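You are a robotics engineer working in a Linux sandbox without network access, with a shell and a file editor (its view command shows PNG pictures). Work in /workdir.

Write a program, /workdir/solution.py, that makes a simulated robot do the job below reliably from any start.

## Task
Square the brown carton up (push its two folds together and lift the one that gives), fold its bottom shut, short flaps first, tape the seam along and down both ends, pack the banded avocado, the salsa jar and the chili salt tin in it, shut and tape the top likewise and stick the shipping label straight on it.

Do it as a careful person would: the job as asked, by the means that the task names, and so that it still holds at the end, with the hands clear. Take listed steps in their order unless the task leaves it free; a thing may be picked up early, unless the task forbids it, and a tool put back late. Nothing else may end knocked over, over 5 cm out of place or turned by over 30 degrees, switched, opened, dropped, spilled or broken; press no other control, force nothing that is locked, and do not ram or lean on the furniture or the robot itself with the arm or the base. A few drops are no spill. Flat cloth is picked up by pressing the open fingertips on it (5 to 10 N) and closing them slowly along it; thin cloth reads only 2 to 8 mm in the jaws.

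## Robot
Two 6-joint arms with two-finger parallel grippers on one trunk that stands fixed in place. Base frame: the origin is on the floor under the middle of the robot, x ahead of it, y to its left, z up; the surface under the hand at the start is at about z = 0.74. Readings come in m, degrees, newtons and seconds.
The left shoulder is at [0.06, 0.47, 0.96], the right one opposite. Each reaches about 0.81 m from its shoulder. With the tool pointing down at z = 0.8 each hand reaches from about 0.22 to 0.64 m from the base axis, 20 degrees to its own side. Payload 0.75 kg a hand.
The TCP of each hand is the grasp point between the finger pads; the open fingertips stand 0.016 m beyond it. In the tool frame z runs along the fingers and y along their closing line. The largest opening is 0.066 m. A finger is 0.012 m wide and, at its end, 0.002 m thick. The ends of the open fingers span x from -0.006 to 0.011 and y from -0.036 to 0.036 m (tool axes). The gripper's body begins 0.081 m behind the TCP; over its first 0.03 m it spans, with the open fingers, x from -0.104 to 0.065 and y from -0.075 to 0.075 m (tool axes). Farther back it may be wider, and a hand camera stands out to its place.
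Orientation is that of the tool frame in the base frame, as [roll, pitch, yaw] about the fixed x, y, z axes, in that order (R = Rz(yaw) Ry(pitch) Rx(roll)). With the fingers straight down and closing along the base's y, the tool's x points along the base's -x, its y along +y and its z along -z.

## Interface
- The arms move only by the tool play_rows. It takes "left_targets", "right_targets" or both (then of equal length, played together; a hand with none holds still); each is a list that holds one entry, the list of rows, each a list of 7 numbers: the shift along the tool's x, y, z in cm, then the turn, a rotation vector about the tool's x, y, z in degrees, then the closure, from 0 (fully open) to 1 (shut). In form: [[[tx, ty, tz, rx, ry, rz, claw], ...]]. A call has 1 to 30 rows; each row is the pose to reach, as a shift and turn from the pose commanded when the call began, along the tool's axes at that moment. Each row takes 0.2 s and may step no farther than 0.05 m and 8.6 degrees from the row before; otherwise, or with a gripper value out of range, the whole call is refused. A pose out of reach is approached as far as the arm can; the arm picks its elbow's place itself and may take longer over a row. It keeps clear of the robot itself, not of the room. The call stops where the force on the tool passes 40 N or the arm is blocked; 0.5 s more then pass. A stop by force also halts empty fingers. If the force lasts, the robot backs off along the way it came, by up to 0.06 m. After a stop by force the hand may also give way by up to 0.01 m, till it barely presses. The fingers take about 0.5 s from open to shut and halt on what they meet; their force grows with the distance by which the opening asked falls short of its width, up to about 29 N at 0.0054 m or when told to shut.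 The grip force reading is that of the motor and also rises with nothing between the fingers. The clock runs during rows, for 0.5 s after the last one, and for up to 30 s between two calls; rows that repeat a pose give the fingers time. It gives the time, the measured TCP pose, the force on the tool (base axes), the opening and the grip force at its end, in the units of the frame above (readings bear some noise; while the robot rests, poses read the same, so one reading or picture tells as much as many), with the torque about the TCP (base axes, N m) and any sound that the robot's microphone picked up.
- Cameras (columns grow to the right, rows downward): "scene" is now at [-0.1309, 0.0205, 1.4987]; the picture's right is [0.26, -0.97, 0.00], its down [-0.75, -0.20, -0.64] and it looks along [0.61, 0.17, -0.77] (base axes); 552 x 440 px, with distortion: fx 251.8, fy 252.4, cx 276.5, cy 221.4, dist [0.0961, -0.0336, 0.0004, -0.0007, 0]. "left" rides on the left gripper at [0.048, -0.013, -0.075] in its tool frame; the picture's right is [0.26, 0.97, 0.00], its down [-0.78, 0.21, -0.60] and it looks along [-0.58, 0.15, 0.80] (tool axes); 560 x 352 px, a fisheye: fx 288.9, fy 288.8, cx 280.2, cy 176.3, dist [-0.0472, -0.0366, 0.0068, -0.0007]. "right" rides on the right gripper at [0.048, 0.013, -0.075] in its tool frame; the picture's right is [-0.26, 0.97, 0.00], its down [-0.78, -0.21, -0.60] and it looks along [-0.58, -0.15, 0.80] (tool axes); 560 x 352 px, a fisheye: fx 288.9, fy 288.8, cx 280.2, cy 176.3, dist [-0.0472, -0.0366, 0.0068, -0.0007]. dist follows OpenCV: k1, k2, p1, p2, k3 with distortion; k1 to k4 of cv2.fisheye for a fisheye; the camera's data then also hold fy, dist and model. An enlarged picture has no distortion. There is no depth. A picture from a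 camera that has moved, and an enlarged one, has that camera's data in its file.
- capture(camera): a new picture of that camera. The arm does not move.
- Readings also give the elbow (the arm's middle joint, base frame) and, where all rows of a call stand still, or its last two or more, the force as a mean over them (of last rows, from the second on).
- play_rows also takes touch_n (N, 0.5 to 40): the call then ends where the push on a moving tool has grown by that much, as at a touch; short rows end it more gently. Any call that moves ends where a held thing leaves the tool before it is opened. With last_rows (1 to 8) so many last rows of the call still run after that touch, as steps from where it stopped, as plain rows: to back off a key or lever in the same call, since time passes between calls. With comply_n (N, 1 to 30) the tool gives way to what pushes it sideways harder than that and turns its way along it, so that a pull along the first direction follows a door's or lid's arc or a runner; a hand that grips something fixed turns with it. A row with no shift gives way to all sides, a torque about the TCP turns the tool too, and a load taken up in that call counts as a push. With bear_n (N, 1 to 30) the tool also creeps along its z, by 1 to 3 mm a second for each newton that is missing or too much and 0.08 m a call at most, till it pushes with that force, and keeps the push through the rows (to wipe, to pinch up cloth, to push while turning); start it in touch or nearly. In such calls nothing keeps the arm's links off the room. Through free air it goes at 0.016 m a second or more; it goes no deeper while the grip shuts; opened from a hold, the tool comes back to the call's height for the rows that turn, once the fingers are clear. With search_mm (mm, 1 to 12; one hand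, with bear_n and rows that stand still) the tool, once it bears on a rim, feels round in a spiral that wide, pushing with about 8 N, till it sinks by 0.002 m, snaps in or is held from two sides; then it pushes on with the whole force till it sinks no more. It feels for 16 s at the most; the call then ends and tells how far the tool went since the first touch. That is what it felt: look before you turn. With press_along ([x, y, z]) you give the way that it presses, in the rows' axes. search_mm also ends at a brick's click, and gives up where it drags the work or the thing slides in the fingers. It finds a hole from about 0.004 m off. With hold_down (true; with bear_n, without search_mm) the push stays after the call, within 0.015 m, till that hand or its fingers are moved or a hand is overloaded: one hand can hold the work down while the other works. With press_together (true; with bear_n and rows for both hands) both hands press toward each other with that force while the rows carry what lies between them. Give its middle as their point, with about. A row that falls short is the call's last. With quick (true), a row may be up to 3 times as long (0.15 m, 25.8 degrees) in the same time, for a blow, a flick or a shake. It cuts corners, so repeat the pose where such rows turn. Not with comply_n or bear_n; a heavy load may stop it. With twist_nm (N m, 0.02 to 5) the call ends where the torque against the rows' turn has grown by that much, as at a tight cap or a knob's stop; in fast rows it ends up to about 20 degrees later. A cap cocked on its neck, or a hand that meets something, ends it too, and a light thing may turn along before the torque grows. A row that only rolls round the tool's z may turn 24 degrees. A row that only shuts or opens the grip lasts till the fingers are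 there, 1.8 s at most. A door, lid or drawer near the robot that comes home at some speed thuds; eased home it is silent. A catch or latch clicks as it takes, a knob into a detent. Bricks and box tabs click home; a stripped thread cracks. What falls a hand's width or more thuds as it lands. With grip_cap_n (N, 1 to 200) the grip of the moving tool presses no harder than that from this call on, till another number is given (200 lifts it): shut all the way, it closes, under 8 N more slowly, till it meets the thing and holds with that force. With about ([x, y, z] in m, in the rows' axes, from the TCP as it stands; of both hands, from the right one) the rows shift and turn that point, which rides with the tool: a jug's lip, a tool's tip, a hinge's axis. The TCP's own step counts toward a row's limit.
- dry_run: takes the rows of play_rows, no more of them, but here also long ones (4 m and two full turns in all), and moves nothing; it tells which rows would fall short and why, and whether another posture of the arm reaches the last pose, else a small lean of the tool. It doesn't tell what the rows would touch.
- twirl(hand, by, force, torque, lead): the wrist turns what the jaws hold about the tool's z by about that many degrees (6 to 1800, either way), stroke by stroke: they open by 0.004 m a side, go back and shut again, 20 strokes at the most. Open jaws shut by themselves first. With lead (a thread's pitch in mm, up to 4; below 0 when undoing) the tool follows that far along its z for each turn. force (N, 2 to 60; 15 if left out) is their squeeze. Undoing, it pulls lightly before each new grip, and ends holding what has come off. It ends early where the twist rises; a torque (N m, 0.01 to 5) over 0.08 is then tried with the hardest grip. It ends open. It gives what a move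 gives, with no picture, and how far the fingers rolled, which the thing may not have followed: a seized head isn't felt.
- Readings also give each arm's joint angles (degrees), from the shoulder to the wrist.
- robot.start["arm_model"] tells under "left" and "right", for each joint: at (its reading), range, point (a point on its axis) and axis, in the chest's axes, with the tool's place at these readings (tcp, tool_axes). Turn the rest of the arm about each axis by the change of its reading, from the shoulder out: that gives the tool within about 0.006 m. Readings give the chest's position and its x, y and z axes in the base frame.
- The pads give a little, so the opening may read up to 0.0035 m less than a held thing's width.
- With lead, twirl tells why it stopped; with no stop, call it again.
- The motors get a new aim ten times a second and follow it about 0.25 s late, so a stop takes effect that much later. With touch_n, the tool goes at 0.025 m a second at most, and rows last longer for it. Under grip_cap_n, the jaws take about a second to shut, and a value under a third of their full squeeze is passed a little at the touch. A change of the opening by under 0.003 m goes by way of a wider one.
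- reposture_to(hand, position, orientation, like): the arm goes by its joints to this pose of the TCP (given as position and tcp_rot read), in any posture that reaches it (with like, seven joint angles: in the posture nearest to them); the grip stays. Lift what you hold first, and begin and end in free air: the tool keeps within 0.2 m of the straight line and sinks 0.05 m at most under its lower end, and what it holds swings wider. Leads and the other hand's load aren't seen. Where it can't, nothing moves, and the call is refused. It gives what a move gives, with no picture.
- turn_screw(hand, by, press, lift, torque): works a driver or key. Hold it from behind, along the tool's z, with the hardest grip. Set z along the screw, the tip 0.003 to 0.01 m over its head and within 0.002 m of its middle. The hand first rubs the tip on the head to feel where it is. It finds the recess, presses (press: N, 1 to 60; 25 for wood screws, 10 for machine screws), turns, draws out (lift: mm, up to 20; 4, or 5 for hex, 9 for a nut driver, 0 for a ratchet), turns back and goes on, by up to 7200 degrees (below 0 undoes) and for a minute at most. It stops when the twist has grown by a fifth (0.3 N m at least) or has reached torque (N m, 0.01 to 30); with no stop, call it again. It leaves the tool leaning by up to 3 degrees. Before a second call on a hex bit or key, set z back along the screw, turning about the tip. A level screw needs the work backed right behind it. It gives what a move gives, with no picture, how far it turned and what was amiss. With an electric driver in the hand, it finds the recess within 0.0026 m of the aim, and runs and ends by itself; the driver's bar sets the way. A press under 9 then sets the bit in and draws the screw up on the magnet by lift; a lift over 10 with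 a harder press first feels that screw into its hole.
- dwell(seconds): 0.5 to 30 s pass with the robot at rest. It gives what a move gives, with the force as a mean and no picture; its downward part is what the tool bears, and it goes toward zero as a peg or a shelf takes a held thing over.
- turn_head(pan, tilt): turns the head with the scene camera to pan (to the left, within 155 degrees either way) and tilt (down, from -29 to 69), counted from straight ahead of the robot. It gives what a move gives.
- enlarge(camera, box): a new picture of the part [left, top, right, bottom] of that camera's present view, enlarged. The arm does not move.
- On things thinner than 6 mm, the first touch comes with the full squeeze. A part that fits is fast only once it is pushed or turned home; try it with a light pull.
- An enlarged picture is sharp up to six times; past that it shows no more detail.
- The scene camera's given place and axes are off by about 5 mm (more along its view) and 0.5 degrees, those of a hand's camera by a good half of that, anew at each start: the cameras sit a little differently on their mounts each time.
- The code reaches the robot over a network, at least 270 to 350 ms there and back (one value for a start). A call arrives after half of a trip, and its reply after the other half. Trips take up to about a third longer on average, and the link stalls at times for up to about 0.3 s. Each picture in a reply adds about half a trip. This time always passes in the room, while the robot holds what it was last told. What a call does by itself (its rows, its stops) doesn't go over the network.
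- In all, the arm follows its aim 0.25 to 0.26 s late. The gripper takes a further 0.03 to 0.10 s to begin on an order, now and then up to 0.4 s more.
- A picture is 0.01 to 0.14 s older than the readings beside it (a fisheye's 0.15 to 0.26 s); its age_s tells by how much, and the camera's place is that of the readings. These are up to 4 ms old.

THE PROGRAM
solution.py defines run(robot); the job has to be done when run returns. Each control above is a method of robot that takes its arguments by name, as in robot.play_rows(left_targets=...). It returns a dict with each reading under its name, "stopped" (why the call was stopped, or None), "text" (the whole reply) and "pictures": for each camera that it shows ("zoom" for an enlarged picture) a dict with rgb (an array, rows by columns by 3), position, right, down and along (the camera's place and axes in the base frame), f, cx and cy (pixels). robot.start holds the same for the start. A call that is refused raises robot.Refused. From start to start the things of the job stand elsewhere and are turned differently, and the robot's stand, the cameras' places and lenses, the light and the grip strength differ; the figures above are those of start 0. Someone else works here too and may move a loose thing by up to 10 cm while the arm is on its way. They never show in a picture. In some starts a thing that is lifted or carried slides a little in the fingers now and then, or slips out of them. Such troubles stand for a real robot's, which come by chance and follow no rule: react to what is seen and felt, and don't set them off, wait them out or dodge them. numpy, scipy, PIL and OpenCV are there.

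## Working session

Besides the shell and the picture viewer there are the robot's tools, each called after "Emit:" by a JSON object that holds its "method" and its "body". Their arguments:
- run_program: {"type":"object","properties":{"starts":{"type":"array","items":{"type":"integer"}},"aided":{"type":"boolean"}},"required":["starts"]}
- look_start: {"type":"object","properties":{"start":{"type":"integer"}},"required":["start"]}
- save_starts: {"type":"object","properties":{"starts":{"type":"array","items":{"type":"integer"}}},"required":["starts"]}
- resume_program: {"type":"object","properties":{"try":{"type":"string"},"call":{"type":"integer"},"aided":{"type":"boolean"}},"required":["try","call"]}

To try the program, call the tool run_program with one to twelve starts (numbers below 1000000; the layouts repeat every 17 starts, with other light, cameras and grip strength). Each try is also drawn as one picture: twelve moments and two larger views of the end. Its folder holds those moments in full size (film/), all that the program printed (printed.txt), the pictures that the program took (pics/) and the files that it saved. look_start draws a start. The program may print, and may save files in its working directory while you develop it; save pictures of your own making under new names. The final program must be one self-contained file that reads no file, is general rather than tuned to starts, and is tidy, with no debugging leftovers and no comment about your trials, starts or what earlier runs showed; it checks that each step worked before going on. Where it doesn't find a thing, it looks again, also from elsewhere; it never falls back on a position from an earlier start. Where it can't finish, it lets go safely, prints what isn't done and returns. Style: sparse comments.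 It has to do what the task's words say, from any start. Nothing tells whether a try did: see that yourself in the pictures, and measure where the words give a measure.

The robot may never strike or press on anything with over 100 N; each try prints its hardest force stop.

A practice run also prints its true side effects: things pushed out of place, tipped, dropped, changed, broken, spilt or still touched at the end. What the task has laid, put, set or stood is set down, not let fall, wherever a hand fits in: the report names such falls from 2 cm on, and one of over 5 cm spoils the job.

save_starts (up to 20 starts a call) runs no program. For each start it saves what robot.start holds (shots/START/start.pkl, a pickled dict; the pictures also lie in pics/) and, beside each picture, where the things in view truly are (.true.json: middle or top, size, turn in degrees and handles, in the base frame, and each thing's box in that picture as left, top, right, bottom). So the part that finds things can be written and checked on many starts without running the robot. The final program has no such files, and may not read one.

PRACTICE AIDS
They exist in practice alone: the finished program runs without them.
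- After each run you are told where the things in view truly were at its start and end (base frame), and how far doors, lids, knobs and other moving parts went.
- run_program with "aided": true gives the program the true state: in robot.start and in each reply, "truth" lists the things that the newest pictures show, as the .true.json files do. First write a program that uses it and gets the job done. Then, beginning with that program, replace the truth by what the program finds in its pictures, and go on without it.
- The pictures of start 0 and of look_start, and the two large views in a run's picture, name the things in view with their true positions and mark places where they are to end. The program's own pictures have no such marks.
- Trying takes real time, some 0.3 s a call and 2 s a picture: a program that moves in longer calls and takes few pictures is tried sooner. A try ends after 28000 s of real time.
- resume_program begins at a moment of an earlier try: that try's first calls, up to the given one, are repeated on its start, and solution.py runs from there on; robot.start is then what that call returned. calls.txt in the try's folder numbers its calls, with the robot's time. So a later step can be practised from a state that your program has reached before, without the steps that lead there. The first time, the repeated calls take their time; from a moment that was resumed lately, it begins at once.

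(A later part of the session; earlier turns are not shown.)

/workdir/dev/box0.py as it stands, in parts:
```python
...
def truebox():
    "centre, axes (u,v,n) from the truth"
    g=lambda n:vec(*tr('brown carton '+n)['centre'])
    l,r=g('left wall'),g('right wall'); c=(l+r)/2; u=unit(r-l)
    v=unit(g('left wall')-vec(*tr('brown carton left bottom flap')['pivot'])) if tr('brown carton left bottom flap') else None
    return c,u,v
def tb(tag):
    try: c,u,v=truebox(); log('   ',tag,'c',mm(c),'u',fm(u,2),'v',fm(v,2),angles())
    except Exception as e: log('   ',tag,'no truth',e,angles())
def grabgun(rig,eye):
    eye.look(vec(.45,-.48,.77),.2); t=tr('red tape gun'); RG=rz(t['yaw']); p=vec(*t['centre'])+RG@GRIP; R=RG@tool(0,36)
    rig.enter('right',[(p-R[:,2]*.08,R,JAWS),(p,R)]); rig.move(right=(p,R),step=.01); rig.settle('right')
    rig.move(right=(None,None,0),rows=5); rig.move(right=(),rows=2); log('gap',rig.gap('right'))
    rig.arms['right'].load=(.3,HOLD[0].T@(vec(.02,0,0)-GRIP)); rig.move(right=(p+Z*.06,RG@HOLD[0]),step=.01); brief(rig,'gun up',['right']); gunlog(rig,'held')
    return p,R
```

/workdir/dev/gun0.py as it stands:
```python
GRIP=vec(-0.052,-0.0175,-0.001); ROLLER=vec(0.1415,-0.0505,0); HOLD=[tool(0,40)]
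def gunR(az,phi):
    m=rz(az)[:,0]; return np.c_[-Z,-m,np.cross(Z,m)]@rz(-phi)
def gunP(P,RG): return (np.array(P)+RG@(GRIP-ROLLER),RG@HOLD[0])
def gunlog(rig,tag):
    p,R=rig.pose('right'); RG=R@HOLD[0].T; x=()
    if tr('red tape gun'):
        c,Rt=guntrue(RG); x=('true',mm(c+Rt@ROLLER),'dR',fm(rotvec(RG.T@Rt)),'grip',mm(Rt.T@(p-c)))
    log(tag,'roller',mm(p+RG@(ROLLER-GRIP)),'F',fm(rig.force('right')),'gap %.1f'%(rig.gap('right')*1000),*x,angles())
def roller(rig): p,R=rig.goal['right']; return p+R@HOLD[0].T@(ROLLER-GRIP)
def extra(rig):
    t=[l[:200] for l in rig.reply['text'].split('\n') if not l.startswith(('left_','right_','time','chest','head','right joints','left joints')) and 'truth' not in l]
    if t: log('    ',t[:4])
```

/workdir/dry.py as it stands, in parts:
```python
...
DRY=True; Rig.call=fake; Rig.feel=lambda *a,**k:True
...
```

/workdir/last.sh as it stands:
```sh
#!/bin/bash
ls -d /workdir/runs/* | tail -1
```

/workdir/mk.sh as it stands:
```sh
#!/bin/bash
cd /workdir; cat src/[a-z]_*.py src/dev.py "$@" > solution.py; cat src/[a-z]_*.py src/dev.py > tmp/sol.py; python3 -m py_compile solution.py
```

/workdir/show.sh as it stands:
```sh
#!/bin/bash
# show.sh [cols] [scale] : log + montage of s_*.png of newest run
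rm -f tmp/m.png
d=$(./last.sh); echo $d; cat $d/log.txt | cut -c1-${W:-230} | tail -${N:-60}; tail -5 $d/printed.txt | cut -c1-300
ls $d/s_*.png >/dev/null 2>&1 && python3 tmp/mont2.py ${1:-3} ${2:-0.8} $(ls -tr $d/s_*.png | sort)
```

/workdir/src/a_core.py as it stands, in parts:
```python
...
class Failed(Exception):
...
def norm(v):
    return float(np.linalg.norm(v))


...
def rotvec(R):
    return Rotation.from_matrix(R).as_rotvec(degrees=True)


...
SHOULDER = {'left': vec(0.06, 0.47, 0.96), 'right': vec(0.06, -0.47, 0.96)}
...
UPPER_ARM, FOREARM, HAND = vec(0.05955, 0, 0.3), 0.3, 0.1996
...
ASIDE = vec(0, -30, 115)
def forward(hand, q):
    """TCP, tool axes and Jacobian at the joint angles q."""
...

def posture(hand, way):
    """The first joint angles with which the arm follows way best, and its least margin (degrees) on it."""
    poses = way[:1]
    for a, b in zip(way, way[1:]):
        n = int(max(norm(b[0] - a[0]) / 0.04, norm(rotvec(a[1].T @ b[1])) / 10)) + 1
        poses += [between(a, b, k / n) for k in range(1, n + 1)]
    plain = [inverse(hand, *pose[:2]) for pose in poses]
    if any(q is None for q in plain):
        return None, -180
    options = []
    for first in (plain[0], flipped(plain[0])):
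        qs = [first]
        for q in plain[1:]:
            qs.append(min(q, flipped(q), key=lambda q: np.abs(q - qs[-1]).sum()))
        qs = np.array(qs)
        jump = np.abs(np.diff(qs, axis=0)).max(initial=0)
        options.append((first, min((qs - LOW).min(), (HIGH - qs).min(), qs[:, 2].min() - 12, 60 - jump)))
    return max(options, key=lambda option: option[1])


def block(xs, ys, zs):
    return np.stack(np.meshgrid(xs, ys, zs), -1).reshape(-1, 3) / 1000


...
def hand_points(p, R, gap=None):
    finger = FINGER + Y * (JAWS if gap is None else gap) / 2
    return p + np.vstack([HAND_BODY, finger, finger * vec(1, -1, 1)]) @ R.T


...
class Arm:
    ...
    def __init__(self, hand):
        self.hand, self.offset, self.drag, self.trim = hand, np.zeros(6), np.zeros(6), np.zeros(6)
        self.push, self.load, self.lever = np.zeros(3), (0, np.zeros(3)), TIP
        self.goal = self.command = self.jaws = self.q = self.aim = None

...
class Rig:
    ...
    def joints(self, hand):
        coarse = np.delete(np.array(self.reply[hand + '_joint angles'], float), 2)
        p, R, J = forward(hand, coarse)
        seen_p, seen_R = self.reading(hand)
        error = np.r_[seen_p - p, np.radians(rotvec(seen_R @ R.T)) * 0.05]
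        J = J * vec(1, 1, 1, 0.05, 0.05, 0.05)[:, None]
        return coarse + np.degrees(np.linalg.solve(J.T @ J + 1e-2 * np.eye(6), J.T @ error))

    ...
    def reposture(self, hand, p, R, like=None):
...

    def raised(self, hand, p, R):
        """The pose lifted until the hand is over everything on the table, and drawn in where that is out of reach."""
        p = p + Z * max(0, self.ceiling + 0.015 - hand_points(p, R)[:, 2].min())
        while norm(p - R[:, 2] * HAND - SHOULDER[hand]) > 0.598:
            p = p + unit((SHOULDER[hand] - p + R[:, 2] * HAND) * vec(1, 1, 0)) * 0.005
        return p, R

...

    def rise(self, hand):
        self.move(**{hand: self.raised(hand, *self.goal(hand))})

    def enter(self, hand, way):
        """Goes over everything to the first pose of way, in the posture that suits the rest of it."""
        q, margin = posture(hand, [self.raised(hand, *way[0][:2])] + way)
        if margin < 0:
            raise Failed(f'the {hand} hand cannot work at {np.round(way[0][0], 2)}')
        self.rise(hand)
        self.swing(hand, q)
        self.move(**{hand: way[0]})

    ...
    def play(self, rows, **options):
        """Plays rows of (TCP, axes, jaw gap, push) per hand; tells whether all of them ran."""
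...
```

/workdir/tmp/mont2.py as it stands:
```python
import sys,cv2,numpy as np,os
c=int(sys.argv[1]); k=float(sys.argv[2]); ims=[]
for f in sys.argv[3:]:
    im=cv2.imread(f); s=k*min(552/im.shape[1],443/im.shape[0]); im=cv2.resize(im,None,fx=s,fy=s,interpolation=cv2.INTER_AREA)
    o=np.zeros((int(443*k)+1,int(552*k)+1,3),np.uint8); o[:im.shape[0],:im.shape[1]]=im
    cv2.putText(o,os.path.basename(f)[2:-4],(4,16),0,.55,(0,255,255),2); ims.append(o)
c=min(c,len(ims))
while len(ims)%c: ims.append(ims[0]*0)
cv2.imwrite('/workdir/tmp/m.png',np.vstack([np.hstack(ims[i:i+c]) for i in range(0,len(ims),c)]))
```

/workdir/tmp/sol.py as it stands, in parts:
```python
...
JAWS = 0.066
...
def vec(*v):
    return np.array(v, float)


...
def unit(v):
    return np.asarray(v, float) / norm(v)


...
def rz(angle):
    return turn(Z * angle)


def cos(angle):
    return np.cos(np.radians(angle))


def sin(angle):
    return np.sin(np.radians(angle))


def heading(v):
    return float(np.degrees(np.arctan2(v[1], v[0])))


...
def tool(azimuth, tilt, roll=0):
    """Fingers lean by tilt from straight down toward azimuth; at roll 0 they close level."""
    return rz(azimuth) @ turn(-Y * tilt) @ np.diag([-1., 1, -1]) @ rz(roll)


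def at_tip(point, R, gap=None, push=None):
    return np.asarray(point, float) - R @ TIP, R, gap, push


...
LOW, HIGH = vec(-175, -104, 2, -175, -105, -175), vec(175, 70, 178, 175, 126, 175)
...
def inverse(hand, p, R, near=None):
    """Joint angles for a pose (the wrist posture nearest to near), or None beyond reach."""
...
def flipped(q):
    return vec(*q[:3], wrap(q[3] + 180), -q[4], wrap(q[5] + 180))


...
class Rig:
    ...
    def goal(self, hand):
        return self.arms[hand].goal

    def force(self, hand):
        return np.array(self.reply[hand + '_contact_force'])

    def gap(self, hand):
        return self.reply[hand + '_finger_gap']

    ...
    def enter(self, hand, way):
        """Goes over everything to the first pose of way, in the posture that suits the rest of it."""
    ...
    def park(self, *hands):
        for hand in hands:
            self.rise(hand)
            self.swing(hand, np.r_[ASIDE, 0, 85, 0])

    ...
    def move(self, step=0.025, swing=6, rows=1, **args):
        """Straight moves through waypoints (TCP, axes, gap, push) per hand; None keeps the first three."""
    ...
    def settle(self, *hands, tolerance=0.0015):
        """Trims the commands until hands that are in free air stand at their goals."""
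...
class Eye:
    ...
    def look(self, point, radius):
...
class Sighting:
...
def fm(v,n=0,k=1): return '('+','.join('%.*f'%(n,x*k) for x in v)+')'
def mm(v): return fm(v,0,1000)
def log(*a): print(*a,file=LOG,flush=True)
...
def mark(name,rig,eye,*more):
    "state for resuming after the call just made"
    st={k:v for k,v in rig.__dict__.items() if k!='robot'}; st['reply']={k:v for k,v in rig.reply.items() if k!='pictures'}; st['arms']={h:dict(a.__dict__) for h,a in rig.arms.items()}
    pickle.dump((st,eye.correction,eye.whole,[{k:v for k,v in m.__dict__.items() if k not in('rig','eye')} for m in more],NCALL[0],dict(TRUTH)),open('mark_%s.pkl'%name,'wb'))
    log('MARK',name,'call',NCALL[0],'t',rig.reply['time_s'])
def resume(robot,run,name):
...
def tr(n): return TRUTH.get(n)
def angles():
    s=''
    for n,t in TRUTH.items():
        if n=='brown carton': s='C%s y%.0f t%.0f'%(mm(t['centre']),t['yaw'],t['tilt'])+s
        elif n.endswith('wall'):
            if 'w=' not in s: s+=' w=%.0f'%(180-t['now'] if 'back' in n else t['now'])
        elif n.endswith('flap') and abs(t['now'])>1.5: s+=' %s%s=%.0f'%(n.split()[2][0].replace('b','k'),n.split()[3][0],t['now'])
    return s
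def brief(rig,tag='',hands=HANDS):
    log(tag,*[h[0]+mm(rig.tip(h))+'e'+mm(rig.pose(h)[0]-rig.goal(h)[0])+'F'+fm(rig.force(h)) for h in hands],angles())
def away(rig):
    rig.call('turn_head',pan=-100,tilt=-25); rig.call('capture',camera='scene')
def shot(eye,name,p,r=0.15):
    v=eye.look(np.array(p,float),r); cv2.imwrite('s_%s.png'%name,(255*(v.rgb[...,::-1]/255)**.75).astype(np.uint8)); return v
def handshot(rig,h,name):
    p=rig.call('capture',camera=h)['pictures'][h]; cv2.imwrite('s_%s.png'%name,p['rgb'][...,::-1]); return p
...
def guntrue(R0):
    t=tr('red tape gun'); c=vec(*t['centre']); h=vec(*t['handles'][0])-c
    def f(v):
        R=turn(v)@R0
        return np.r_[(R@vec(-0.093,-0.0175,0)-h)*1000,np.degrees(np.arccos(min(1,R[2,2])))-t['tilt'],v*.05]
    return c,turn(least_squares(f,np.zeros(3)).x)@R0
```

View /workdir/tmp/m.png

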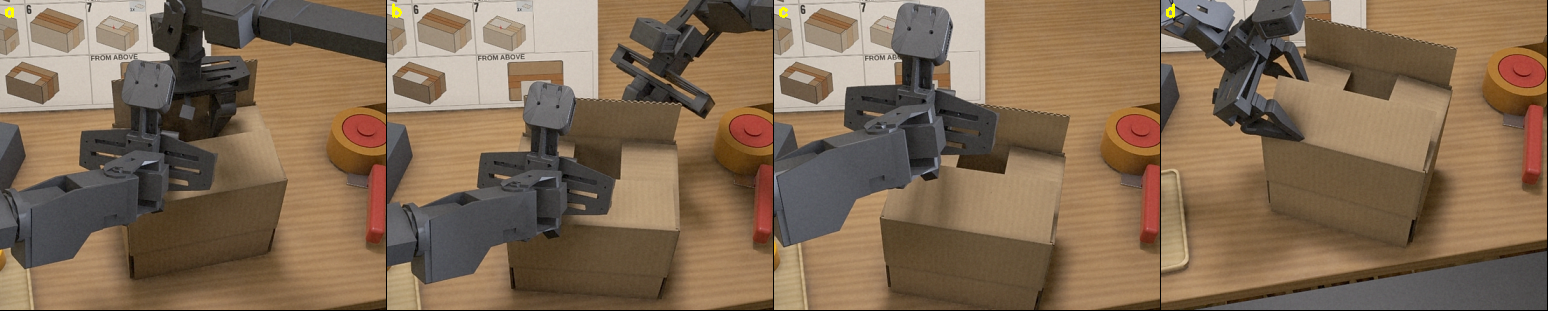

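```bash
cd /workdir; cat > dev/t.py <<'EOF'
def run(robot):
    rig,eye,_=resume(robot,'045_start0','long'); c=vec(.35,-.145,.9)
    t=tr('brown carton back bottom flap'); H=vec(*t['pivot']); I=unit(np.cross(t['axis'],Z)); log(H,I)
    rig.move(left=(rig.goal('left')[0]+Y*.1,))
    def pose(a,back=0,F=0):
        d=I*sin(a)+Z*cos(a); m=-I*cos(a)+Z*sin(a); R=tool(heading(I)-15,np.interp(a,(60,90),(62,58)))
        return (H+d*.07+m*.0035+Z*back-R@vec(.012,0,np.interp(a,(50,90),(-.004,.016))),R,0,-Z*F)
    rig.enter('right',[pose(0,.025)]+[pose(a) for a in(0,45,90)])
    for a0,a in((0,4),(4,30),(30,60),(60,90)):
        rig.move(right=[pose(x,0,6) for x in np.linspace(a0,a,4)],step=.008); eye.look(c,.3); brief(rig,'at %d'%a,['right'])
    rig.move(right=[pose(x,.01) for x in np.linspace(90,40,4)],step=.008)
    rig.park('right'); shot(eye,'c',c,.2); tb('rest'); c,u,v=truebox(); top=c+Z*.055; mark('long',rig,eye)
    R=tool(heading(u),45); rig.enter('left',[at_tip(top-u*.06+Z*.06,R,JAWS),at_tip(top-u*.06,R)])
    rig.move(left=at_tip(top-u*.06+Z*.003,R,JAWS,-Z*14),step=.006); shot(eye,'d',c,.2); brief(rig,'hold')
    G=grabgun(rig,eye); pickle.dump(G,open('G.pkl','wb')); eye.look(c,.3); mark('gun',rig,eye)
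    away(rig)
EOF
./mk.sh dev/gun0.py dev/box0.py dev/t.py; python3 dry.py
```

```text
calls 232
```

Emit:
{"method": "resume_program", "body": {"try": "045_start0", "call": 198, "aided": true}}

```text
start 0: the program ran to its end; ended at 412 s after 34 calls; force stops 0; side effects: gk carton back bottom is still touched; gk carton front bottom is still touched; gk gun is still touched; picture: runs/046_start0/film.png
truly, at the start (base frame, m): brown carton middle [0.363, -0.065, 0.742], turned -89.0 degrees; banded avocado middle [0.316, 0.183, 0.772], turned -86.0 degrees; brown carton inside top [0.318, -0.066, 0.813], turned -89.0 degrees; salsa jar middle [0.383, 0.24, 0.778], turned -86.0 degrees; chili salt tin middle [0.388, 0.15, 0.761], turned -86.0 degrees; shipping label middle [0.534, 0.18, 0.815], turned -113.0 degrees; brown carton left wall middle [0.362, -0.035, 0.748], turned to 2.0 degrees (shut 90.0, open 0.0); brown carton left bottom flap middle [0.279, -0.037, 0.748], turned to 0.0 degrees (shut 90.0, open 0.0); brown carton front bottom flap middle [0.276, -0.067, 0.742], turned to 0.0 degrees (shut 90.0, open 0.0); brown carton left top flap middle [0.444, -0.033, 0.748], turned to 0.0 degrees (shut 90.0, open 0.0); brown carton front top flap middle [0.449, -0.063, 0.742], turned to 0.0 degrees (shut 90.0, open 0.0); brown carton back wall middle [0.366, -0.205, 0.751], turned to 178.0 degrees (shut 90.0, open 0.0); brown carton back bottom flap middle [0.279, -0.207, 0.751], turned to 0.0 degrees (shut 90.0, open 0.0); brown carton back top flap middle [0.452, -0.203, 0.751], turned to 0.0 degrees (shut 90.0, open 0.0); goods tray middle [0.352, 0.193, 0.746], turned -86.0 degrees; label feeder middle [0.558, 0.17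, 0.777], turned -113.0 degrees
truly, at the end (base frame, m): brown carton middle [0.275, -0.122, 0.861], turned -109.0 degrees; banded avocado middle [0.316, 0.183, 0.772], turned -86.0 degrees; brown carton inside top [0.343, -0.144, 0.906], turned -109.0 degrees; salsa jar middle [0.383, 0.24, 0.778], turned -86.0 degrees; chili salt tin middle [0.388, 0.15, 0.761], turned -86.0 degrees; shipping label middle [0.534, 0.18, 0.815], turned -113.0 degrees; brown carton left bottom flap middle [0.363, -0.083, 0.908], turned to 90.0 degrees (shut 90.0, open 0.0); brown carton left wall middle [0.375, -0.049, 0.861], turned to 88.7 degrees (shut 90.0, open 0.0); brown carton front bottom flap middle [0.309, -0.133, 0.912], turned to 90.3 degrees (shut 90.0, open 0.0); brown carton back bottom flap middle [0.377, -0.159, 0.912], turned to 90.3 degrees (shut 90.0, open 0.0); red tape gun middle [0.461, -0.446, 0.83], turned -24.0 degrees; brown carton back wall middle [0.41, -0.17, 0.861], turned to 91.3 degrees (shut 90.0, open 0.0); brown carton right bottom flap middle [0.323, -0.209, 0.908], turned to 90.0 degrees (shut 90.0, open 0.0); brown carton left top flap middle [0.375, -0.049, 0.779], turned to 0.0 degrees (shut 90.0, open 0.0); brown carton right wall middle [0.311, -0.242, 0.861], turned to 88.7 degrees (shut 90.0, open 0.0); brown carton front top flap middle [0.275, -0.121, 0.775], turned to -0.9 degrees (shut 90.0, open 0.0)
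truly, parts that move: brown carton left wall turns from 90 (shut) to 0 (open) degrees: 2 at the start, 2 to 89 on the way, 88.7 at the end; brown carton left bottom flap turns from 90 (shut) to 0 (open) degrees: 0 at the start, 0 to 102.4 on the way, 90 at the end; brown carton front bottom flap turns from 90 (shut) to 0 (open) degrees: 0 at the start, -1 to 90.5 on the way, 90.3 at the end; brown carton left top flap turns from 90 (shut) to 0 (open) degrees: 0 at the start, 0 to 0 on the way, 0 at the end; brown carton front top flap turns from 90 (shut) to 0 (open) degrees: 0 at the start, -0.9 to 10.1 on the way, -0.9 at the end; brown carton back wall turns from 90 (shut) to 0 (open) degrees: 178 at the start, 91 to 178 on the way, 91.3 at the end; brown carton back bottom flap turns from 90 (shut) to 0 (open) degrees: 0 at the start, -4.5 to 90.3 on the way, 90.3 at the end; brown carton back top flap turns from 90 (shut) to 0 (open) degrees: 0 at the start, 0 to 0 on the way, 0 at the end
```

```bash
cd /workdir; ./show.sh 4 0.7
```

```text
/workdir/runs/046_start0
[ 0.409 -0.171  0.912] [-0.9359  0.3522  0.    ]
at 4 r(392,-159,985)e(2,-1,5)F(12,4,11) C(281,-117,861) y-111 t90 kb=11 fb=52 rb=85 lb=88 w=88
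at 30 r(364,-148,976)e(2,-1,4)F(10,4,10) C(274,-117,861) y-111 t90 kb=31 fb=52 rb=86 lb=88 w=89 ft=4
at 60 r(340,-139,950)e(0,1,0)F(4,4,5) C(275,-118,861) y-111 t90 kb=62 fb=52 lb=88 rb=88 w=89 ft=3
at 90 r(337,-142,920)e(-3,2,-3)F(1,3,7) C(281,-123,861) y-111 t90 fb=52 kb=87 lb=89 rb=90 w=88
    rest c (346,-148,861) u (-0.35,-0.94,0.00) v (0.00,0.00,-1.00) C(279,-122,861) y-111 t90 lb=88 fb=52 w=88 kb=45 rb=88
MARK long call 214 t 375.2
hold l(369,-90,919)e(3,2,-0)F(4,-1,21) r(293,-471,1062)e(-1,-1,-0)F(4,-0,2) C(275,-121,861) y-108 t90 lb=90 w=89 fb=90 kb=90 rb=90
gap 0.0218
gun up r(414,-443,811)e(-2,-1,-2)F(8,3,-11) C(275,-122,861) y-109 t90 lb=90 w=89 fb=90 kb=90 rb=90
held roller (569,-551,826) F (8,3,-11) gap 21.8 true (568,-551,835) dR (-0,-2,0) grip (-52,-16,-3) C(275,-122,861) y-109 t90 lb=90 w=89 fb=90 kb=90 rb=90
MARK gun call 230 t 408.0
```

```bash
cd /workdir
cat > dev/t.py <<'EOF'
def run(robot):
    rig,eye,_=resume(robot,'046_start0','gun'); c,u,v=truebox(); u=unit(u*vec(1,1,0)); m=-u; az=heading(m); top=c+Z*.0545; E=top+u*.1035; log(E,az)
    rig.arms['right'].lever=HOLD[0].T@(ROLLER-GRIP)
    def g(P,a,F=np.zeros(3)): return (*gunP(P,gunR(az,a)),0,F)
    def look(n): shot(eye,n,E-Z*.01,.13); gunlog(rig,n)
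    r=.012; W=E-Z*.055+u*r; A=20
    rig.ceiling=.95
    rig.enter('right',[g(W+u*.04+Z*.1,A),g(W+u*.04,A),g(W,A),g(top+Z*r,A)]); rig.move(right=g(W+u*.015,A)); rig.settle('right'); look('a')
    rig.move(right=g(W,A,m*5),step=.004); look('b')
    rig.move(right=g(E+u*r,A,m*5),step=.008); look('c')
    rig.move(right=[g(E+(u*cos(a)+Z*sin(a))*r,A,-(u*cos(a)+Z*sin(a))*5) for a in(30,60,90)],step=.004)
    rig.move(right=g(E+Z*r+m*.07,A,-Z*6),step=.008); look('d'); mark('mid',rig,eye)
    rig.move(right=g(E+Z*(r+.04)+m*.07,0),step=.008); look('e'); handshot(rig,'left','f')
    away(rig)
EOF
./mk.sh dev/gun0.py dev/box0.py dev/t.py; python3 dry.py
```

```text
calls 247
```

Emit:
{"method": "resume_program", "body": {"try": "046_start0", "call": 230, "aided": true}}

```text
start 0: the program crashed; ended at 411 s after 2 calls; force stops 0; side effects: gk carton back bottom is still touched; gk carton front bottom is still touched; gk gun is still touched; picture: runs/047_start0/film.png
truly, at the start (base frame, m): brown carton middle [0.363, -0.065, 0.742], turned -89.0 degrees; banded avocado middle [0.316, 0.183, 0.772], turned -86.0 degrees; brown carton inside top [0.318, -0.066, 0.813], turned -89.0 degrees; salsa jar middle [0.383, 0.24, 0.778], turned -86.0 degrees; chili salt tin middle [0.388, 0.15, 0.761], turned -86.0 degrees; shipping label middle [0.534, 0.18, 0.815], turned -113.0 degrees; brown carton left wall middle [0.362, -0.035, 0.748], turned to 2.0 degrees (shut 90.0, open 0.0); brown carton left bottom flap middle [0.279, -0.037, 0.748], turned to 0.0 degrees (shut 90.0, open 0.0); brown carton front bottom flap middle [0.276, -0.067, 0.742], turned to 0.0 degrees (shut 90.0, open 0.0); brown carton left top flap middle [0.444, -0.033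, 0.748], turned to 0.0 degrees (shut 90.0, open 0.0); brown carton front top flap middle [0.449, -0.063, 0.742], turned to 0.0 degrees (shut 90.0, open 0.0); brown carton back wall middle [0.366, -0.205, 0.751], turned to 178.0 degrees (shut 90.0, open 0.0); brown carton back bottom flap middle [0.279, -0.207, 0.751], turned to 0.0 degrees (shut 90.0, open 0.0); brown carton back top flap middle [0.452, -0.203, 0.751], turned to 0.0 degrees (shut 90.0, open 0.0); goods tray middle [0.352, 0.193, 0.746], turned -86.0 degrees; label feeder middle [0.558, 0.17, 0.777], turned -113.0 degrees
truly, at the end (base frame, m): brown carton middle [0.275, -0.122, 0.861], turned -109.0 degrees; banded avocado middle [0.316, 0.183, 0.772], turned -86.0 degrees; brown carton inside top [0.343, -0.144, 0.906], turned -109.0 degrees; salsa jar middle [0.383, 0.24, 0.778], turned -86.0 degrees; chili salt tin middle [0.388, 0.15, 0.761], turned -86.0 degrees; shipping label middle [0.534, 0.18, 0.815], turned -113.0 degrees; brown carton left bottom flap middle [0.363, -0.083, 0.908], turned to 90.0 degrees (shut 90.0, open 0.0); brown carton left wall middle [0.375, -0.049, 0.861], turned to 88.7 degrees (shut 90.0, open 0.0); brown carton front bottom flap middle [0.309, -0.133, 0.912], turned to 90.3 degrees (shut 90.0, open 0.0); brown carton back bottom flap middle [0.377, -0.159, 0.912], turned to 90.3 degrees (shut 90.0, open 0.0); red tape gun middle [0.463, -0.444, 0.985], turned -24.0 degrees; brown carton back wall middle [0.41, -0.17, 0.861], turned to 91.3 degrees (shut 90.0, open 0.0); brown carton right bottom flap middle [0.323, -0.209, 0.908], turned to 90.0 degrees (shut 90.0, open 0.0); brown carton left top flap middle [0.375, -0.049, 0.779], turned to 0.0 degrees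 (shut 90.0, open 0.0); brown carton right wall middle [0.311, -0.242, 0.861], turned to 88.7 degrees (shut 90.0, open 0.0); brown carton front top flap middle [0.275, -0.121, 0.775], turned to -0.9 degrees (shut 90.0, open 0.0)
truly, parts that move: brown carton left wall turns from 90 (shut) to 0 (open) degrees: 2 at the start, 2 to 89 on the way, 88.7 at the end; brown carton left bottom flap turns from 90 (shut) to 0 (open) degrees: 0 at the start, 0 to 90 on the way, 90 at the end; brown carton front bottom flap turns from 90 (shut) to 0 (open) degrees: 0 at the start, 0 to 90.3 on the way, 90.3 at the end; brown carton left top flap turns from 90 (shut) to 0 (open) degrees: 0 at the start, 0 to 0 on the way, 0 at the end; brown carton front top flap turns from 90 (shut) to 0 (open) degrees: 0 at the start, -0.9 to 4.2 on the way, -0.9 at the end; brown carton back wall turns from 90 (shut) to 0 (open) degrees: 178 at the start, 91 to 178 on the way, 91.3 at the end; brown carton back bottom flap turns from 90 (shut) to 0 (open) degrees: 0 at the start, 0 to 90.3 on the way, 90.3 at the end; brown carton back top flap turns from 90 (shut) to 0 (open) degrees: 0 at the start, 0 to 6.2 on the way, 5.2 at the end
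Traceback (most recent call last):
  File "solution.py", line 639, in run
    rig.enter('right',[g(W+u*.04+Z*.1,A),g(W+u*.04,A),g(W,A),g(top+Z*r,A)]); rig.move(right=g(W+u*.015,A)); rig.settle('right'); look('a')
    ~~~~~~~~~^^^^^^^^^^^^^^^^^^^^^^^^^^^^^^^^^^^^^^^^^^^^^^^^^^^^^^^^^^^^^^
  File "solution.py", line 285, in enter
    self.swing(hand, q)
    ~~~~~~~~~~^^^^^^^^^
  File "solution.py", line 274, in swing
    self.reposture(hand, *forward(hand, q)[:2], q)
    ~~~~~~~~~~~~~~^^^^^^^^^^^^^^^^^^^^^^^^^^^^^^^^
  File "solution.py", line 254, in reposture
    if self.call('reposture_to', hand=hand, position=arm.command[0].tolist(), orientation=angles.tolist(),
       ~~~~~~~~~^^^^^^^^^^^^^^^^^^^^^^^^^^^^^^^^^^^^^^^^^^^^^^^^^^^^^^^^^^^^^^^^^^^^^^^^^^^^^^^^^^^^^^^^^^
  File "solution.py", line 534, in call
    r=_call(self,name,**args); NCALL[0]+=1
  File "solution.py", line 207, in call
    reply = getattr(self.robot, name)(**args)
Refused: it found no way there; nothing moved
```

```bash
cd /workdir; ./show.sh 3 0.9
```

```text
/workdir/runs/047_start0
[ 0.3104 -0.2437  0.9155] 71.65415807182107
           ~~~~~~~~~~~~^^
Refused: it found no way there; nothing moved
```

View /workdir/tmp/m.png

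```text
The path /workdir/tmp/m.png does not exist. Please provide a valid path.
```

```bash
cd /workdir; cat runs/047_start0/calls.txt | tail -4 | cut -c1-300; cat > tmp/q1.py <<'EOF'
import os; os.environ['OFFLINE']='1'
exec(open('/workdir/tmp/sol.py').read()); exec(open('/workdir/dev/gun0.py').read())
rig,eye,_=resume(None,'046_start0','gun'); print(rig.arms['right'].q, rig.arms['left'].q)
E=vec(.3104,-.2437,.9155); az=71.6; m=rz(az)[:,0]; u=-m; W=E-Z*.055+u*.012
for P in (W+u*.04+Z*.1,W,E,E+m*.1,E+m*.2):
  for A in (20,0,-20):
    p,R=gunP(P,gunR(az,A)); q=inverse('right',p,R); print(A,p,q.round(),flipped(q).round())
EOF
python3 tmp/q1.py
```

```text
228 405.6 s play_rows
229 407.9 s play_rows
230 408.3 s enlarge
231 410.8 s play_rows
[ 20.3164   9.5101 142.5922  84.8679 -27.3137 -46.4684] [ 49.617   46.2238  53.4097  43.9848  62.6963 -75.5294]
20 [ 0.2643 -0.3856  1.131 ] [ 64. -50. 130. -48.  78. -88.] [ 64. -50. 130. 132. -78.  92.]
0 [ 0.2845 -0.3247  1.154 ] [ 68. -28. 113. -50.  91. -97.] [ 68. -28. 113. 130. -91.  83.]
-20 [ 0.306  -0.26    1.1536] [  69.   -7.   96.  -52.  102. -109.] [  69.   -7.   96.  128. -102.   71.]
20 [ 0.2769 -0.3476  1.031 ] [ 66. -40. 145. -55.  64. -66.] [ 66. -40. 145. 125. -64. 114.]
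0 [ 0.2971 -0.2867  1.054 ] [ 68. -19. 124. -52.  78. -80.] [ 68. -19. 124. 128. -78. 100.]
-20 [ 0.3187 -0.222   1.0536] [ 69.   3. 104. -51.  91. -94.] [ 69.   3. 104. 129. -91.  86.]
20 [ 0.2807 -0.3362  1.086 ] [ 66. -40. 134. -52.  70. -74.] [ 66. -40. 134. 128. -70. 106.]
0 [ 0.3009 -0.2753  1.109 ] [ 68. -18. 113. -50.  84. -88.] [ 68. -18. 113. 130. -84.  92.]
-20 [ 0.3225 -0.2106  1.1086] [  69.    3.   92.  -51.   98. -103.] [ 69.   3.  92. 129. -98.  77.]
20 [ 0.3122 -0.2414  1.086 ] [ 68. -19. 120. -54.  68. -67.] [ 68. -19. 120. 126. -68. 113.]
0 [ 0.3325 -0.1804  1.109 ] [ 69.   0.  94. -50.  86. -88.] [ 69.   0.  94. 130. -86.  92.]
-20 [ 0.354  -0.1158  1.1086] [  70.   23.   63.  -53.  103. -109.] [  70.   23.   63.  127. -103.   71.]
20 [ 0.3438 -0.1465  1.086 ] [ 69.  -0. 101. -54.  69. -67.] [ 69.  -0. 101. 126. -69. 113.]
0 [ 0.3641 -0.0856  1.109 ] [ 70.  21.  66. -50.  91. -94.] [ 70.  21.  66. 130. -91.  86.]Traceback (most recent call last):
  File "/workdir/tmp/q1.py", line 7, in <module>
    p,R=gunP(P,gunR(az,A)); q=inverse('right',p,R); print(A,p,q.round(),flipped(q).round())
                                                              ^^^^^^^
AttributeError: 'NoneType' object has no attribute 'round'
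```

```bash
cd /workdir; python3 - <<'EOF'
s=open('src/a_core.py').read()
a=s.index("    def raised(self"); b=s.index("    def rise(self")
s=s[:a]+'''    def lowest(self, hand, p, R):
        return np.vstack([hand_points(p, R), p + self.arms[hand].held @ R.T])[:, 2].min()

    def raised(self, hand, p, R):
        """The pose lifted until the hand is over everything on the table, and drawn in where that is out of reach."""
        p = p + Z * max(0, self.ceiling + 0.015 - self.lowest(hand, p, R))
        while norm(p - R[:, 2] * HAND - SHOULDER[hand]) > 0.596:
            p = p + unit((SHOULDER[hand] - p + R[:, 2] * HAND) * vec(1, 1, 0)) * 0.005
        return p, R

    def swing(self, hand, q):
        """Goes to the joint angles q, by way of the arm's own side if the hand would dip on the direct way."""
        arm = self.arms[hand]
        way = joint_way(hand, arm.q, q)
        if min(self.lowest(hand, *pose) for pose in way) < self.ceiling:
            stops = [arm.q, np.r_[ASIDE, arm.q[3:]], np.r_[ASIDE, q[3:]], q]
            way = [pose for a, b in zip(stops, stops[1:]) for pose in joint_way(hand, a, b)]
        arm.trim = np.zeros(6)
        if not self.play({hand: [(*pose, arm.jaws, np.zeros(3)) for pose in way]}):
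            raise Failed(f'the {hand} arm was stopped on its way')
        if np.abs(self.joints(hand) + arm.offset - q).max() > 30:
            self.reposture(hand, *forward(hand, q)[:2], q)

'''+s[b:]
s=s.replace('''def posture(hand, way):
''','''def joint_way(hand, a, b):
    """Poses from joint angles a to b; where the wrist passes through straight, it alone moves."""
    if a[4] * b[4] < 0 and min(abs(a[4]), abs(b[4])) > 12.5:
        near, far = (np.r_[(a + b)[:4] / 2, 12 * np.sign(q[4]), (a + b)[5] / 2] for q in (a, b))
        return joint_way(hand, a, near) + joint_way(hand, near, far) + joint_way(hand, far, b)
    fine = [forward(hand, a + t * (b - a))[:2] for t in np.linspace(0, 1, 21)]
    n = int(20 * max(max(norm(q - p) / 0.04, norm(rotvec(R.T @ S)) / 7.5) for (p, R), (q, S) in zip(fine, fine[1:]))) + 1
    return [forward(hand, a + k / n * (b - a))[:2] for k in range(1, n + 1)]


def posture(hand, way, now=None):
''')
s=s.replace('''    return max(options, key=lambda option: option[1])''','''    return max(options, key=lambda o: o[1] if now is None else min(o[1], 15) - np.abs(o[0] - now).max() / 100)''')
s=s.replace("[self.raised(hand, *way[0][:2])] + way)","[self.raised(hand, *way[0][:2])] + way, self.arms[hand].q)")
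s=s.replace("        self.goal = self.command = self.jaws","        self.held = np.zeros((0, 3))\n        self.goal = self.command = self.jaws")
open('src/a_core.py','w').write(s)
s=open('dev/gun0.py').read()
s+='''GUNPTS=(block((-153,-33),(-28,-6),(-18,18)).tolist()+block((-20,88),(-47,62),(-29,29)).tolist()+block((153,),(-62,-25),(-29,29)).tolist()-GRIP)@HOLD[0]
'''
open('dev/gun0.py','w').write(s)
EOF
sed -i "s/    rig.ceiling=.95/    rig.ceiling=.93; rig.arms['right'].held=GUNPTS/" dev/t.py; ./mk.sh dev/gun0.py dev/box0.py dev/t.py; python3 dry.py
```

```text
calls 248
```

Emit:
{"method": "resume_program", "body": {"try": "046_start0", "call": 230, "aided": true}}

```text
start 0: the program ran to its end; ended at 445 s after 18 calls; force stops 0; side effects: gk carton back bottom is still touched; gk carton front bottom is still touched; gk gun is still touched; picture: runs/048_start0/film.png
truly, at the start (base frame, m): brown carton middle [0.363, -0.065, 0.742], turned -89.0 degrees; banded avocado middle [0.316, 0.183, 0.772], turned -86.0 degrees; brown carton inside top [0.318, -0.066, 0.813], turned -89.0 degrees; salsa jar middle [0.383, 0.24, 0.778], turned -86.0 degrees; chili salt tin middle [0.388, 0.15, 0.761], turned -86.0 degrees; shipping label middle [0.534, 0.18, 0.815], turned -113.0 degrees; brown carton left wall middle [0.362, -0.035, 0.748], turned to 2.0 degrees (shut 90.0, open 0.0); brown carton left bottom flap middle [0.279, -0.037, 0.748], turned to 0.0 degrees (shut 90.0, open 0.0); brown carton front bottom flap middle [0.276, -0.067, 0.742], turned to 0.0 degrees (shut 90.0, open 0.0); brown carton left top flap middle [0.444, -0.033, 0.748], turned to 0.0 degrees (shut 90.0, open 0.0); brown carton front top flap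 middle [0.449, -0.063, 0.742], turned to 0.0 degrees (shut 90.0, open 0.0); brown carton back wall middle [0.366, -0.205, 0.751], turned to 178.0 degrees (shut 90.0, open 0.0); brown carton back bottom flap middle [0.279, -0.207, 0.751], turned to 0.0 degrees (shut 90.0, open 0.0); brown carton back top flap middle [0.452, -0.203, 0.751], turned to 0.0 degrees (shut 90.0, open 0.0); goods tray middle [0.352, 0.193, 0.746], turned -86.0 degrees; label feeder middle [0.558, 0.17, 0.777], turned -113.0 degrees
truly, at the end (base frame, m): brown carton middle [0.275, -0.122, 0.861], turned -109.0 degrees; banded avocado middle [0.316, 0.183, 0.772], turned -86.0 degrees; brown carton inside top [0.343, -0.144, 0.906], turned -109.0 degrees; shipping label middle [0.534, 0.18, 0.815], turned -113.0 degrees; brown carton left bottom flap middle [0.363, -0.083, 0.908], turned to 90.0 degrees (shut 90.0, open 0.0); brown carton left wall middle [0.375, -0.049, 0.861], turned to 88.7 degrees (shut 90.0, open 0.0); brown carton front bottom flap middle [0.309, -0.133, 0.912], turned to 90.3 degrees (shut 90.0, open 0.0); brown carton back bottom flap middle [0.377, -0.159, 0.912], turned to 90.3 degrees (shut 90.0, open 0.0); red tape gun middle [0.308, -0.22, 1.097], turned 170.0 degrees; brown carton back wall middle [0.411, -0.17, 0.861], turned to 91.3 degrees (shut 90.0, open 0.0); brown carton right bottom flap middle [0.323, -0.209, 0.908], turned to 90.0 degrees (shut 90.0, open 0.0); brown carton left top flap middle [0.375, -0.049, 0.779], turned to 0.0 degrees (shut 90.0, open 0.0); brown carton right wall middle [0.311, -0.242, 0.861], turned to 88.7 degrees (shut 90.0, open 0.0); brown carton front top flap middle [0.275, -0.121, 0.775], turned to -0.9 degrees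 (shut 90.0, open 0.0); brown carton right top flap middle [0.31, -0.242, 0.779], turned to 0.0 degrees (shut 90.0, open 0.0); goods tray middle [0.352, 0.193, 0.746], turned -86.0 degrees
truly, parts that move: brown carton left wall turns from 90 (shut) to 0 (open) degrees: 2 at the start, 2 to 88.7 on the way, 88.7 at the end; brown carton left bottom flap turns from 90 (shut) to 0 (open) degrees: 0 at the start, 0 to 90 on the way, 90 at the end; brown carton front bottom flap turns from 90 (shut) to 0 (open) degrees: 0 at the start, 0 to 90.3 on the way, 90.3 at the end; brown carton left top flap turns from 90 (shut) to 0 (open) degrees: 0 at the start, 0 to 0 on the way, 0 at the end; brown carton front top flap turns from 90 (shut) to 0 (open) degrees: 0 at the start, -0.9 to 0 on the way, -0.9 at the end; brown carton back wall turns from 90 (shut) to 0 (open) degrees: 178 at the start, 91.3 to 178 on the way, 91.3 at the end; brown carton back bottom flap turns from 90 (shut) to 0 (open) degrees: 0 at the start, 0 to 90.3 on the way, 90.3 at the end; brown carton back top flap turns from 90 (shut) to 0 (open) degrees: 0 at the start, 0 to 0 on the way, 0 at the end
```

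```bash
cd /workdir; ./show.sh 3 0.9
```

```text
/workdir/runs/048_start0
[ 0.3104 -0.2437  0.9155] 71.65415807182107
a roller (302,-272,858) F (-1,-0,1) gap 21.8 true (283,-267,851) dR (-5,-3,1) grip (-59,-17,-7) C(275,-122,861) y-109 t90 lb=90 w=89 fb=90 kb=90 rb=90
b roller (305,-252,860) F (-4,-7,-7) gap 21.8 true (287,-250,853) dR (-4,-3,1) grip (-57,-17,-7) C(275,-122,861) y-109 t90 lb=90 w=89 fb=90 kb=90 rb=90
c roller (305,-252,919) F (1,-2,-10) gap 21.8 true (292,-250,911) dR (-2,-2,1) grip (-58,-17,-7) C(275,-122,861) y-109 t90 lb=90 w=89 fb=90 kb=90 rb=90
   #242 heard: rip
d roller (324,-208,904) F (-4,-13,-8) gap 26.2 true (283,-250,884) dR (-9,-6,15) grip (-60,-16,-7) C(275,-122,861) y-109 t90 lb=90 w=89 fb=90 kb=90 rb=90
MARK mid call 243 t 436.0
e roller (334,-177,966) F (-2,-8,-8) gap 21.8 true (316,-172,955) dR (-1,-3,1) grip (-63,-16,-9) C(275,-122,861) y-109 t90 lb=90 w=89 fb=90 kb=90 rb=90
```

View /workdir/tmp/m.png

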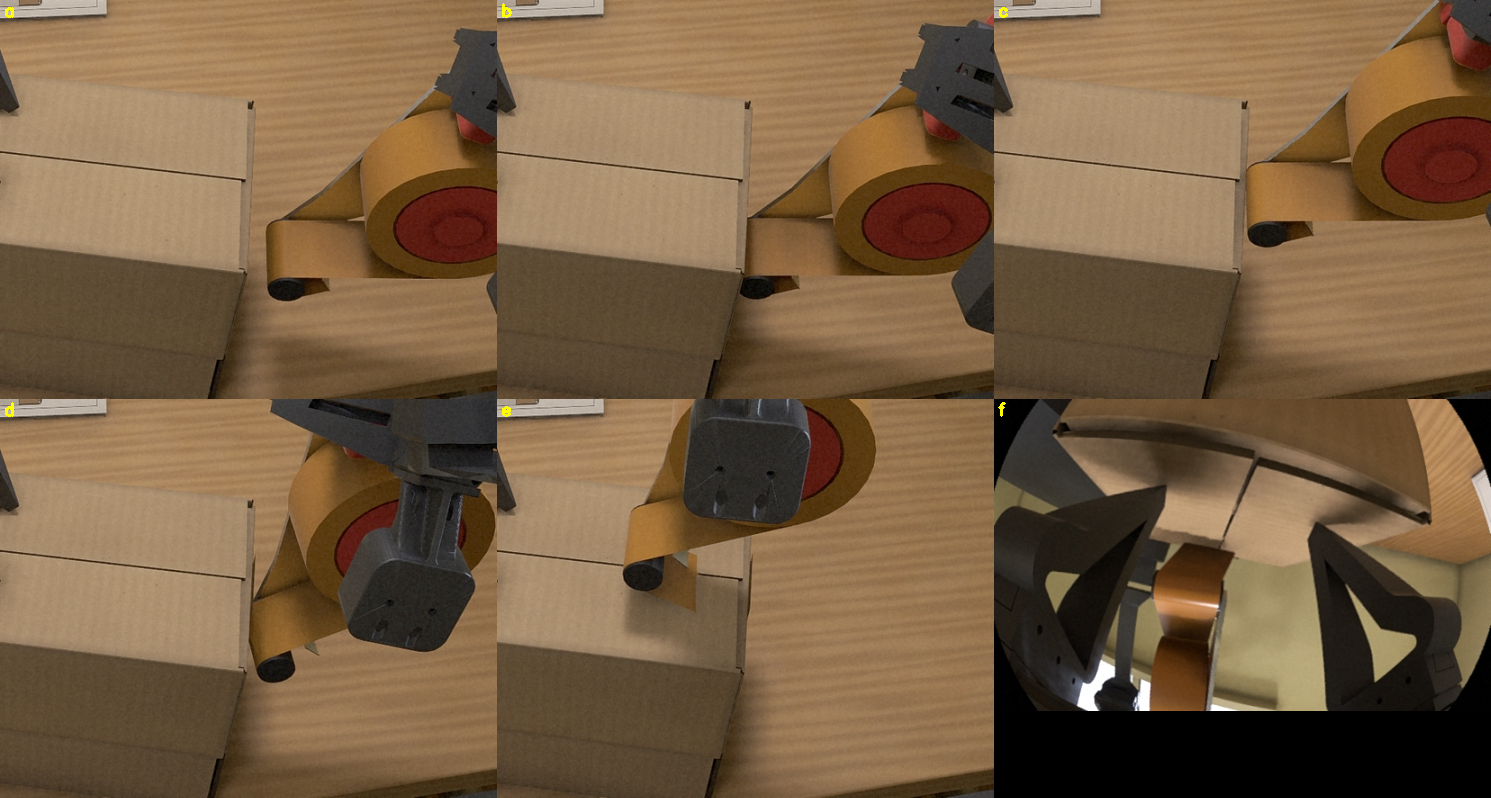

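```bash
cd /workdir; ls runs/048_start0/film runs/048_start0/pics | head -60; python3 -c "
import cv2
a=cv2.imread('runs/048_start0/film.png'); print(a.shape)"
```

```text
runs/048_start0/film:
00_408s.png
01_408s.png
02_431s.png
03_431s.png
04_431s.png
05_431s.png
06_444s.png
07_444s.png
08_444s.png
09_444s.png
10_445s.png
11_445s.png

runs/048_start0/pics:
282_zoom.json
282_zoom.png
288_zoom.json
288_zoom.png
290_zoom.json
290_zoom.png
293_zoom.json
293_zoom.png
296_zoom.json
296_zoom.png
298_zoom.json
298_zoom.png
299_left.json
299_left.png
301_scene.json
301_scene.png
(1000, 1280, 3)
```

```bash
cd /workdir; python3 -c "
import cv2
a=cv2.imread('runs/048_start0/film.png'); cv2.imwrite('tmp/m.png',a[520:])"
```

```text
(no output)
```

View /workdir/tmp/m.png

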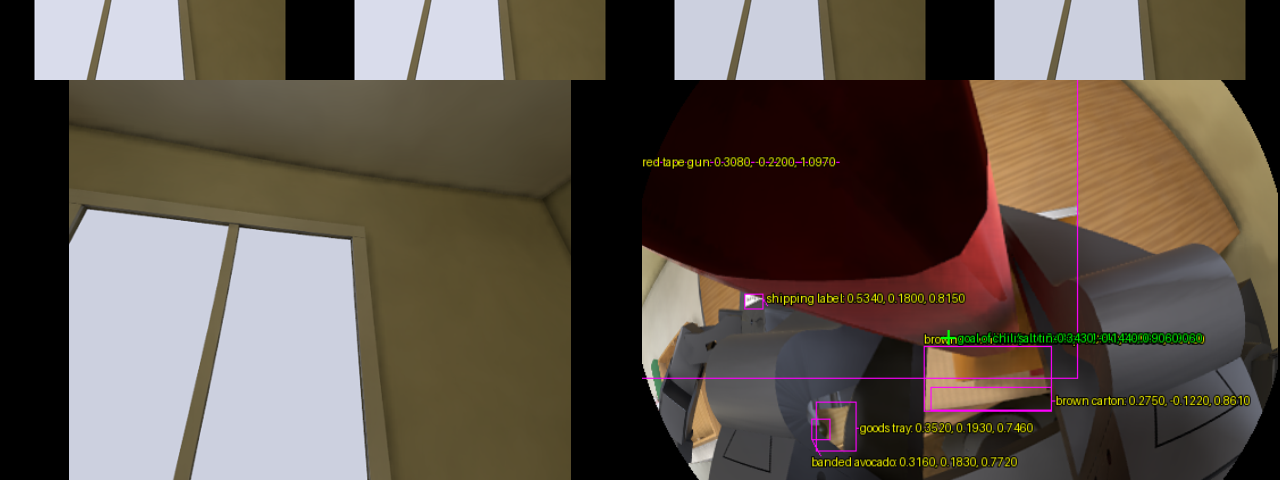

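```bash
cd /workdir; cat > dev/gun0.py <<'EOF'
GRIP=vec(-0.052,-0.0175,-0.001); ROLLER=vec(0.1415,-0.0505,0); HOLD=[tool(0,40)]; NOSE=[HOLD[0].T@(ROLLER-GRIP)]
def gunR(az,phi):
    m=rz(az)[:,0]; return np.c_[-Z,-m,np.cross(Z,m)]@rz(-phi)
def gunP(P,RG): R=RG@HOLD[0]; return (np.array(P)-R@NOSE[0],R)
def gunlog(rig,tag,ref=None):
    p,R=rig.pose('right'); RG=R@HOLD[0].T; x=(); f=(lambda P:mm(P)) if ref is None else (lambda P:mm((P-ref[0])@ref[1]))
    if tr('red tape gun'):
        c,Rt=guntrue(RG); x=('true',f(c+Rt@ROLLER),'dR',fm(rotvec(RG.T@Rt)),'grip',mm(Rt.T@(p-c)))
    log(tag,'goal',f(rig.goal('right')[0]+rig.goal('right')[1]@NOSE[0]),'est',f(p+R@NOSE[0]),*x,'F',fm(rig.force('right')),'gap %.1f'%(rig.gap('right')*1000),angles()[:22])
def gunfix(rig):
    p,R=rig.pose('right'); c,Rt=guntrue(R@HOLD[0].T); HOLD[0]=Rt.T@R; NOSE[0]=R.T@(c+Rt@ROLLER-p); rig.arms['right'].lever=NOSE[0]
GUNPTS=(block((-153,-33),(-28,-6),(-18,18)).tolist()+block((-20,88),(-47,62),(-29,29)).tolist()+block((153,),(-62,-25),(-29,29)).tolist()-GRIP)@HOLD[0]
EOF
cat > dev/t.py <<'EOF'
def run(robot):
    rig,eye,_=resume(robot,'046_start0','gun'); c,u,v=truebox(); u=unit(u*vec(1,1,0)); m=-u; az=heading(m); top=c+Z*.0545; E=top+u*.1035; log(E,az); ref=(E,np.c_[m,np.cross(Z,m),Z])
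    def g(P,a,F=np.zeros(3)): return (*gunP(P,gunR(az,a)),0,F)
    def look(n,pic=True):
        shot(eye,n,E+m*.04+Z*.02,.085) if pic else None
        eye.look(E+Z*.1,.2); gunlog(rig,n,ref)
    r=.012; A=15; P=E+Z*r+m*.01
    rig.ceiling=.93; rig.arms['right'].held=GUNPTS
    rig.enter('right',[g(P+Z*.03,A),g(P,A)]); rig.settle('right'); look('0',0)
    if not DRY: gunfix(rig)
    rig.move(right=g(P+Z*.01,A)); rig.settle('right'); look('a'); pickle.dump((HOLD,NOSE),open('G.pkl','wb')); mark('over',rig,eye)
    rig.move(right=g(P,A,-Z*8),step=.004); look('b')
    rig.move(right=g(P+m*.05,A,-Z*8),step=.008); look('c')
    rig.move(right=g(P+m*.07+Z*.015,0),step=.008); look('d')
    rig.move(right=g(P+m*.08,0,-Z*8),step=.008); look('e')
    rig.move(right=g(P+m*.08+Z*.03,30),step=.008); look('f')
    away(rig)
EOF
./mk.sh dev/gun0.py dev/box0.py dev/t.py; python3 dry.py
```

```text
calls 255
```

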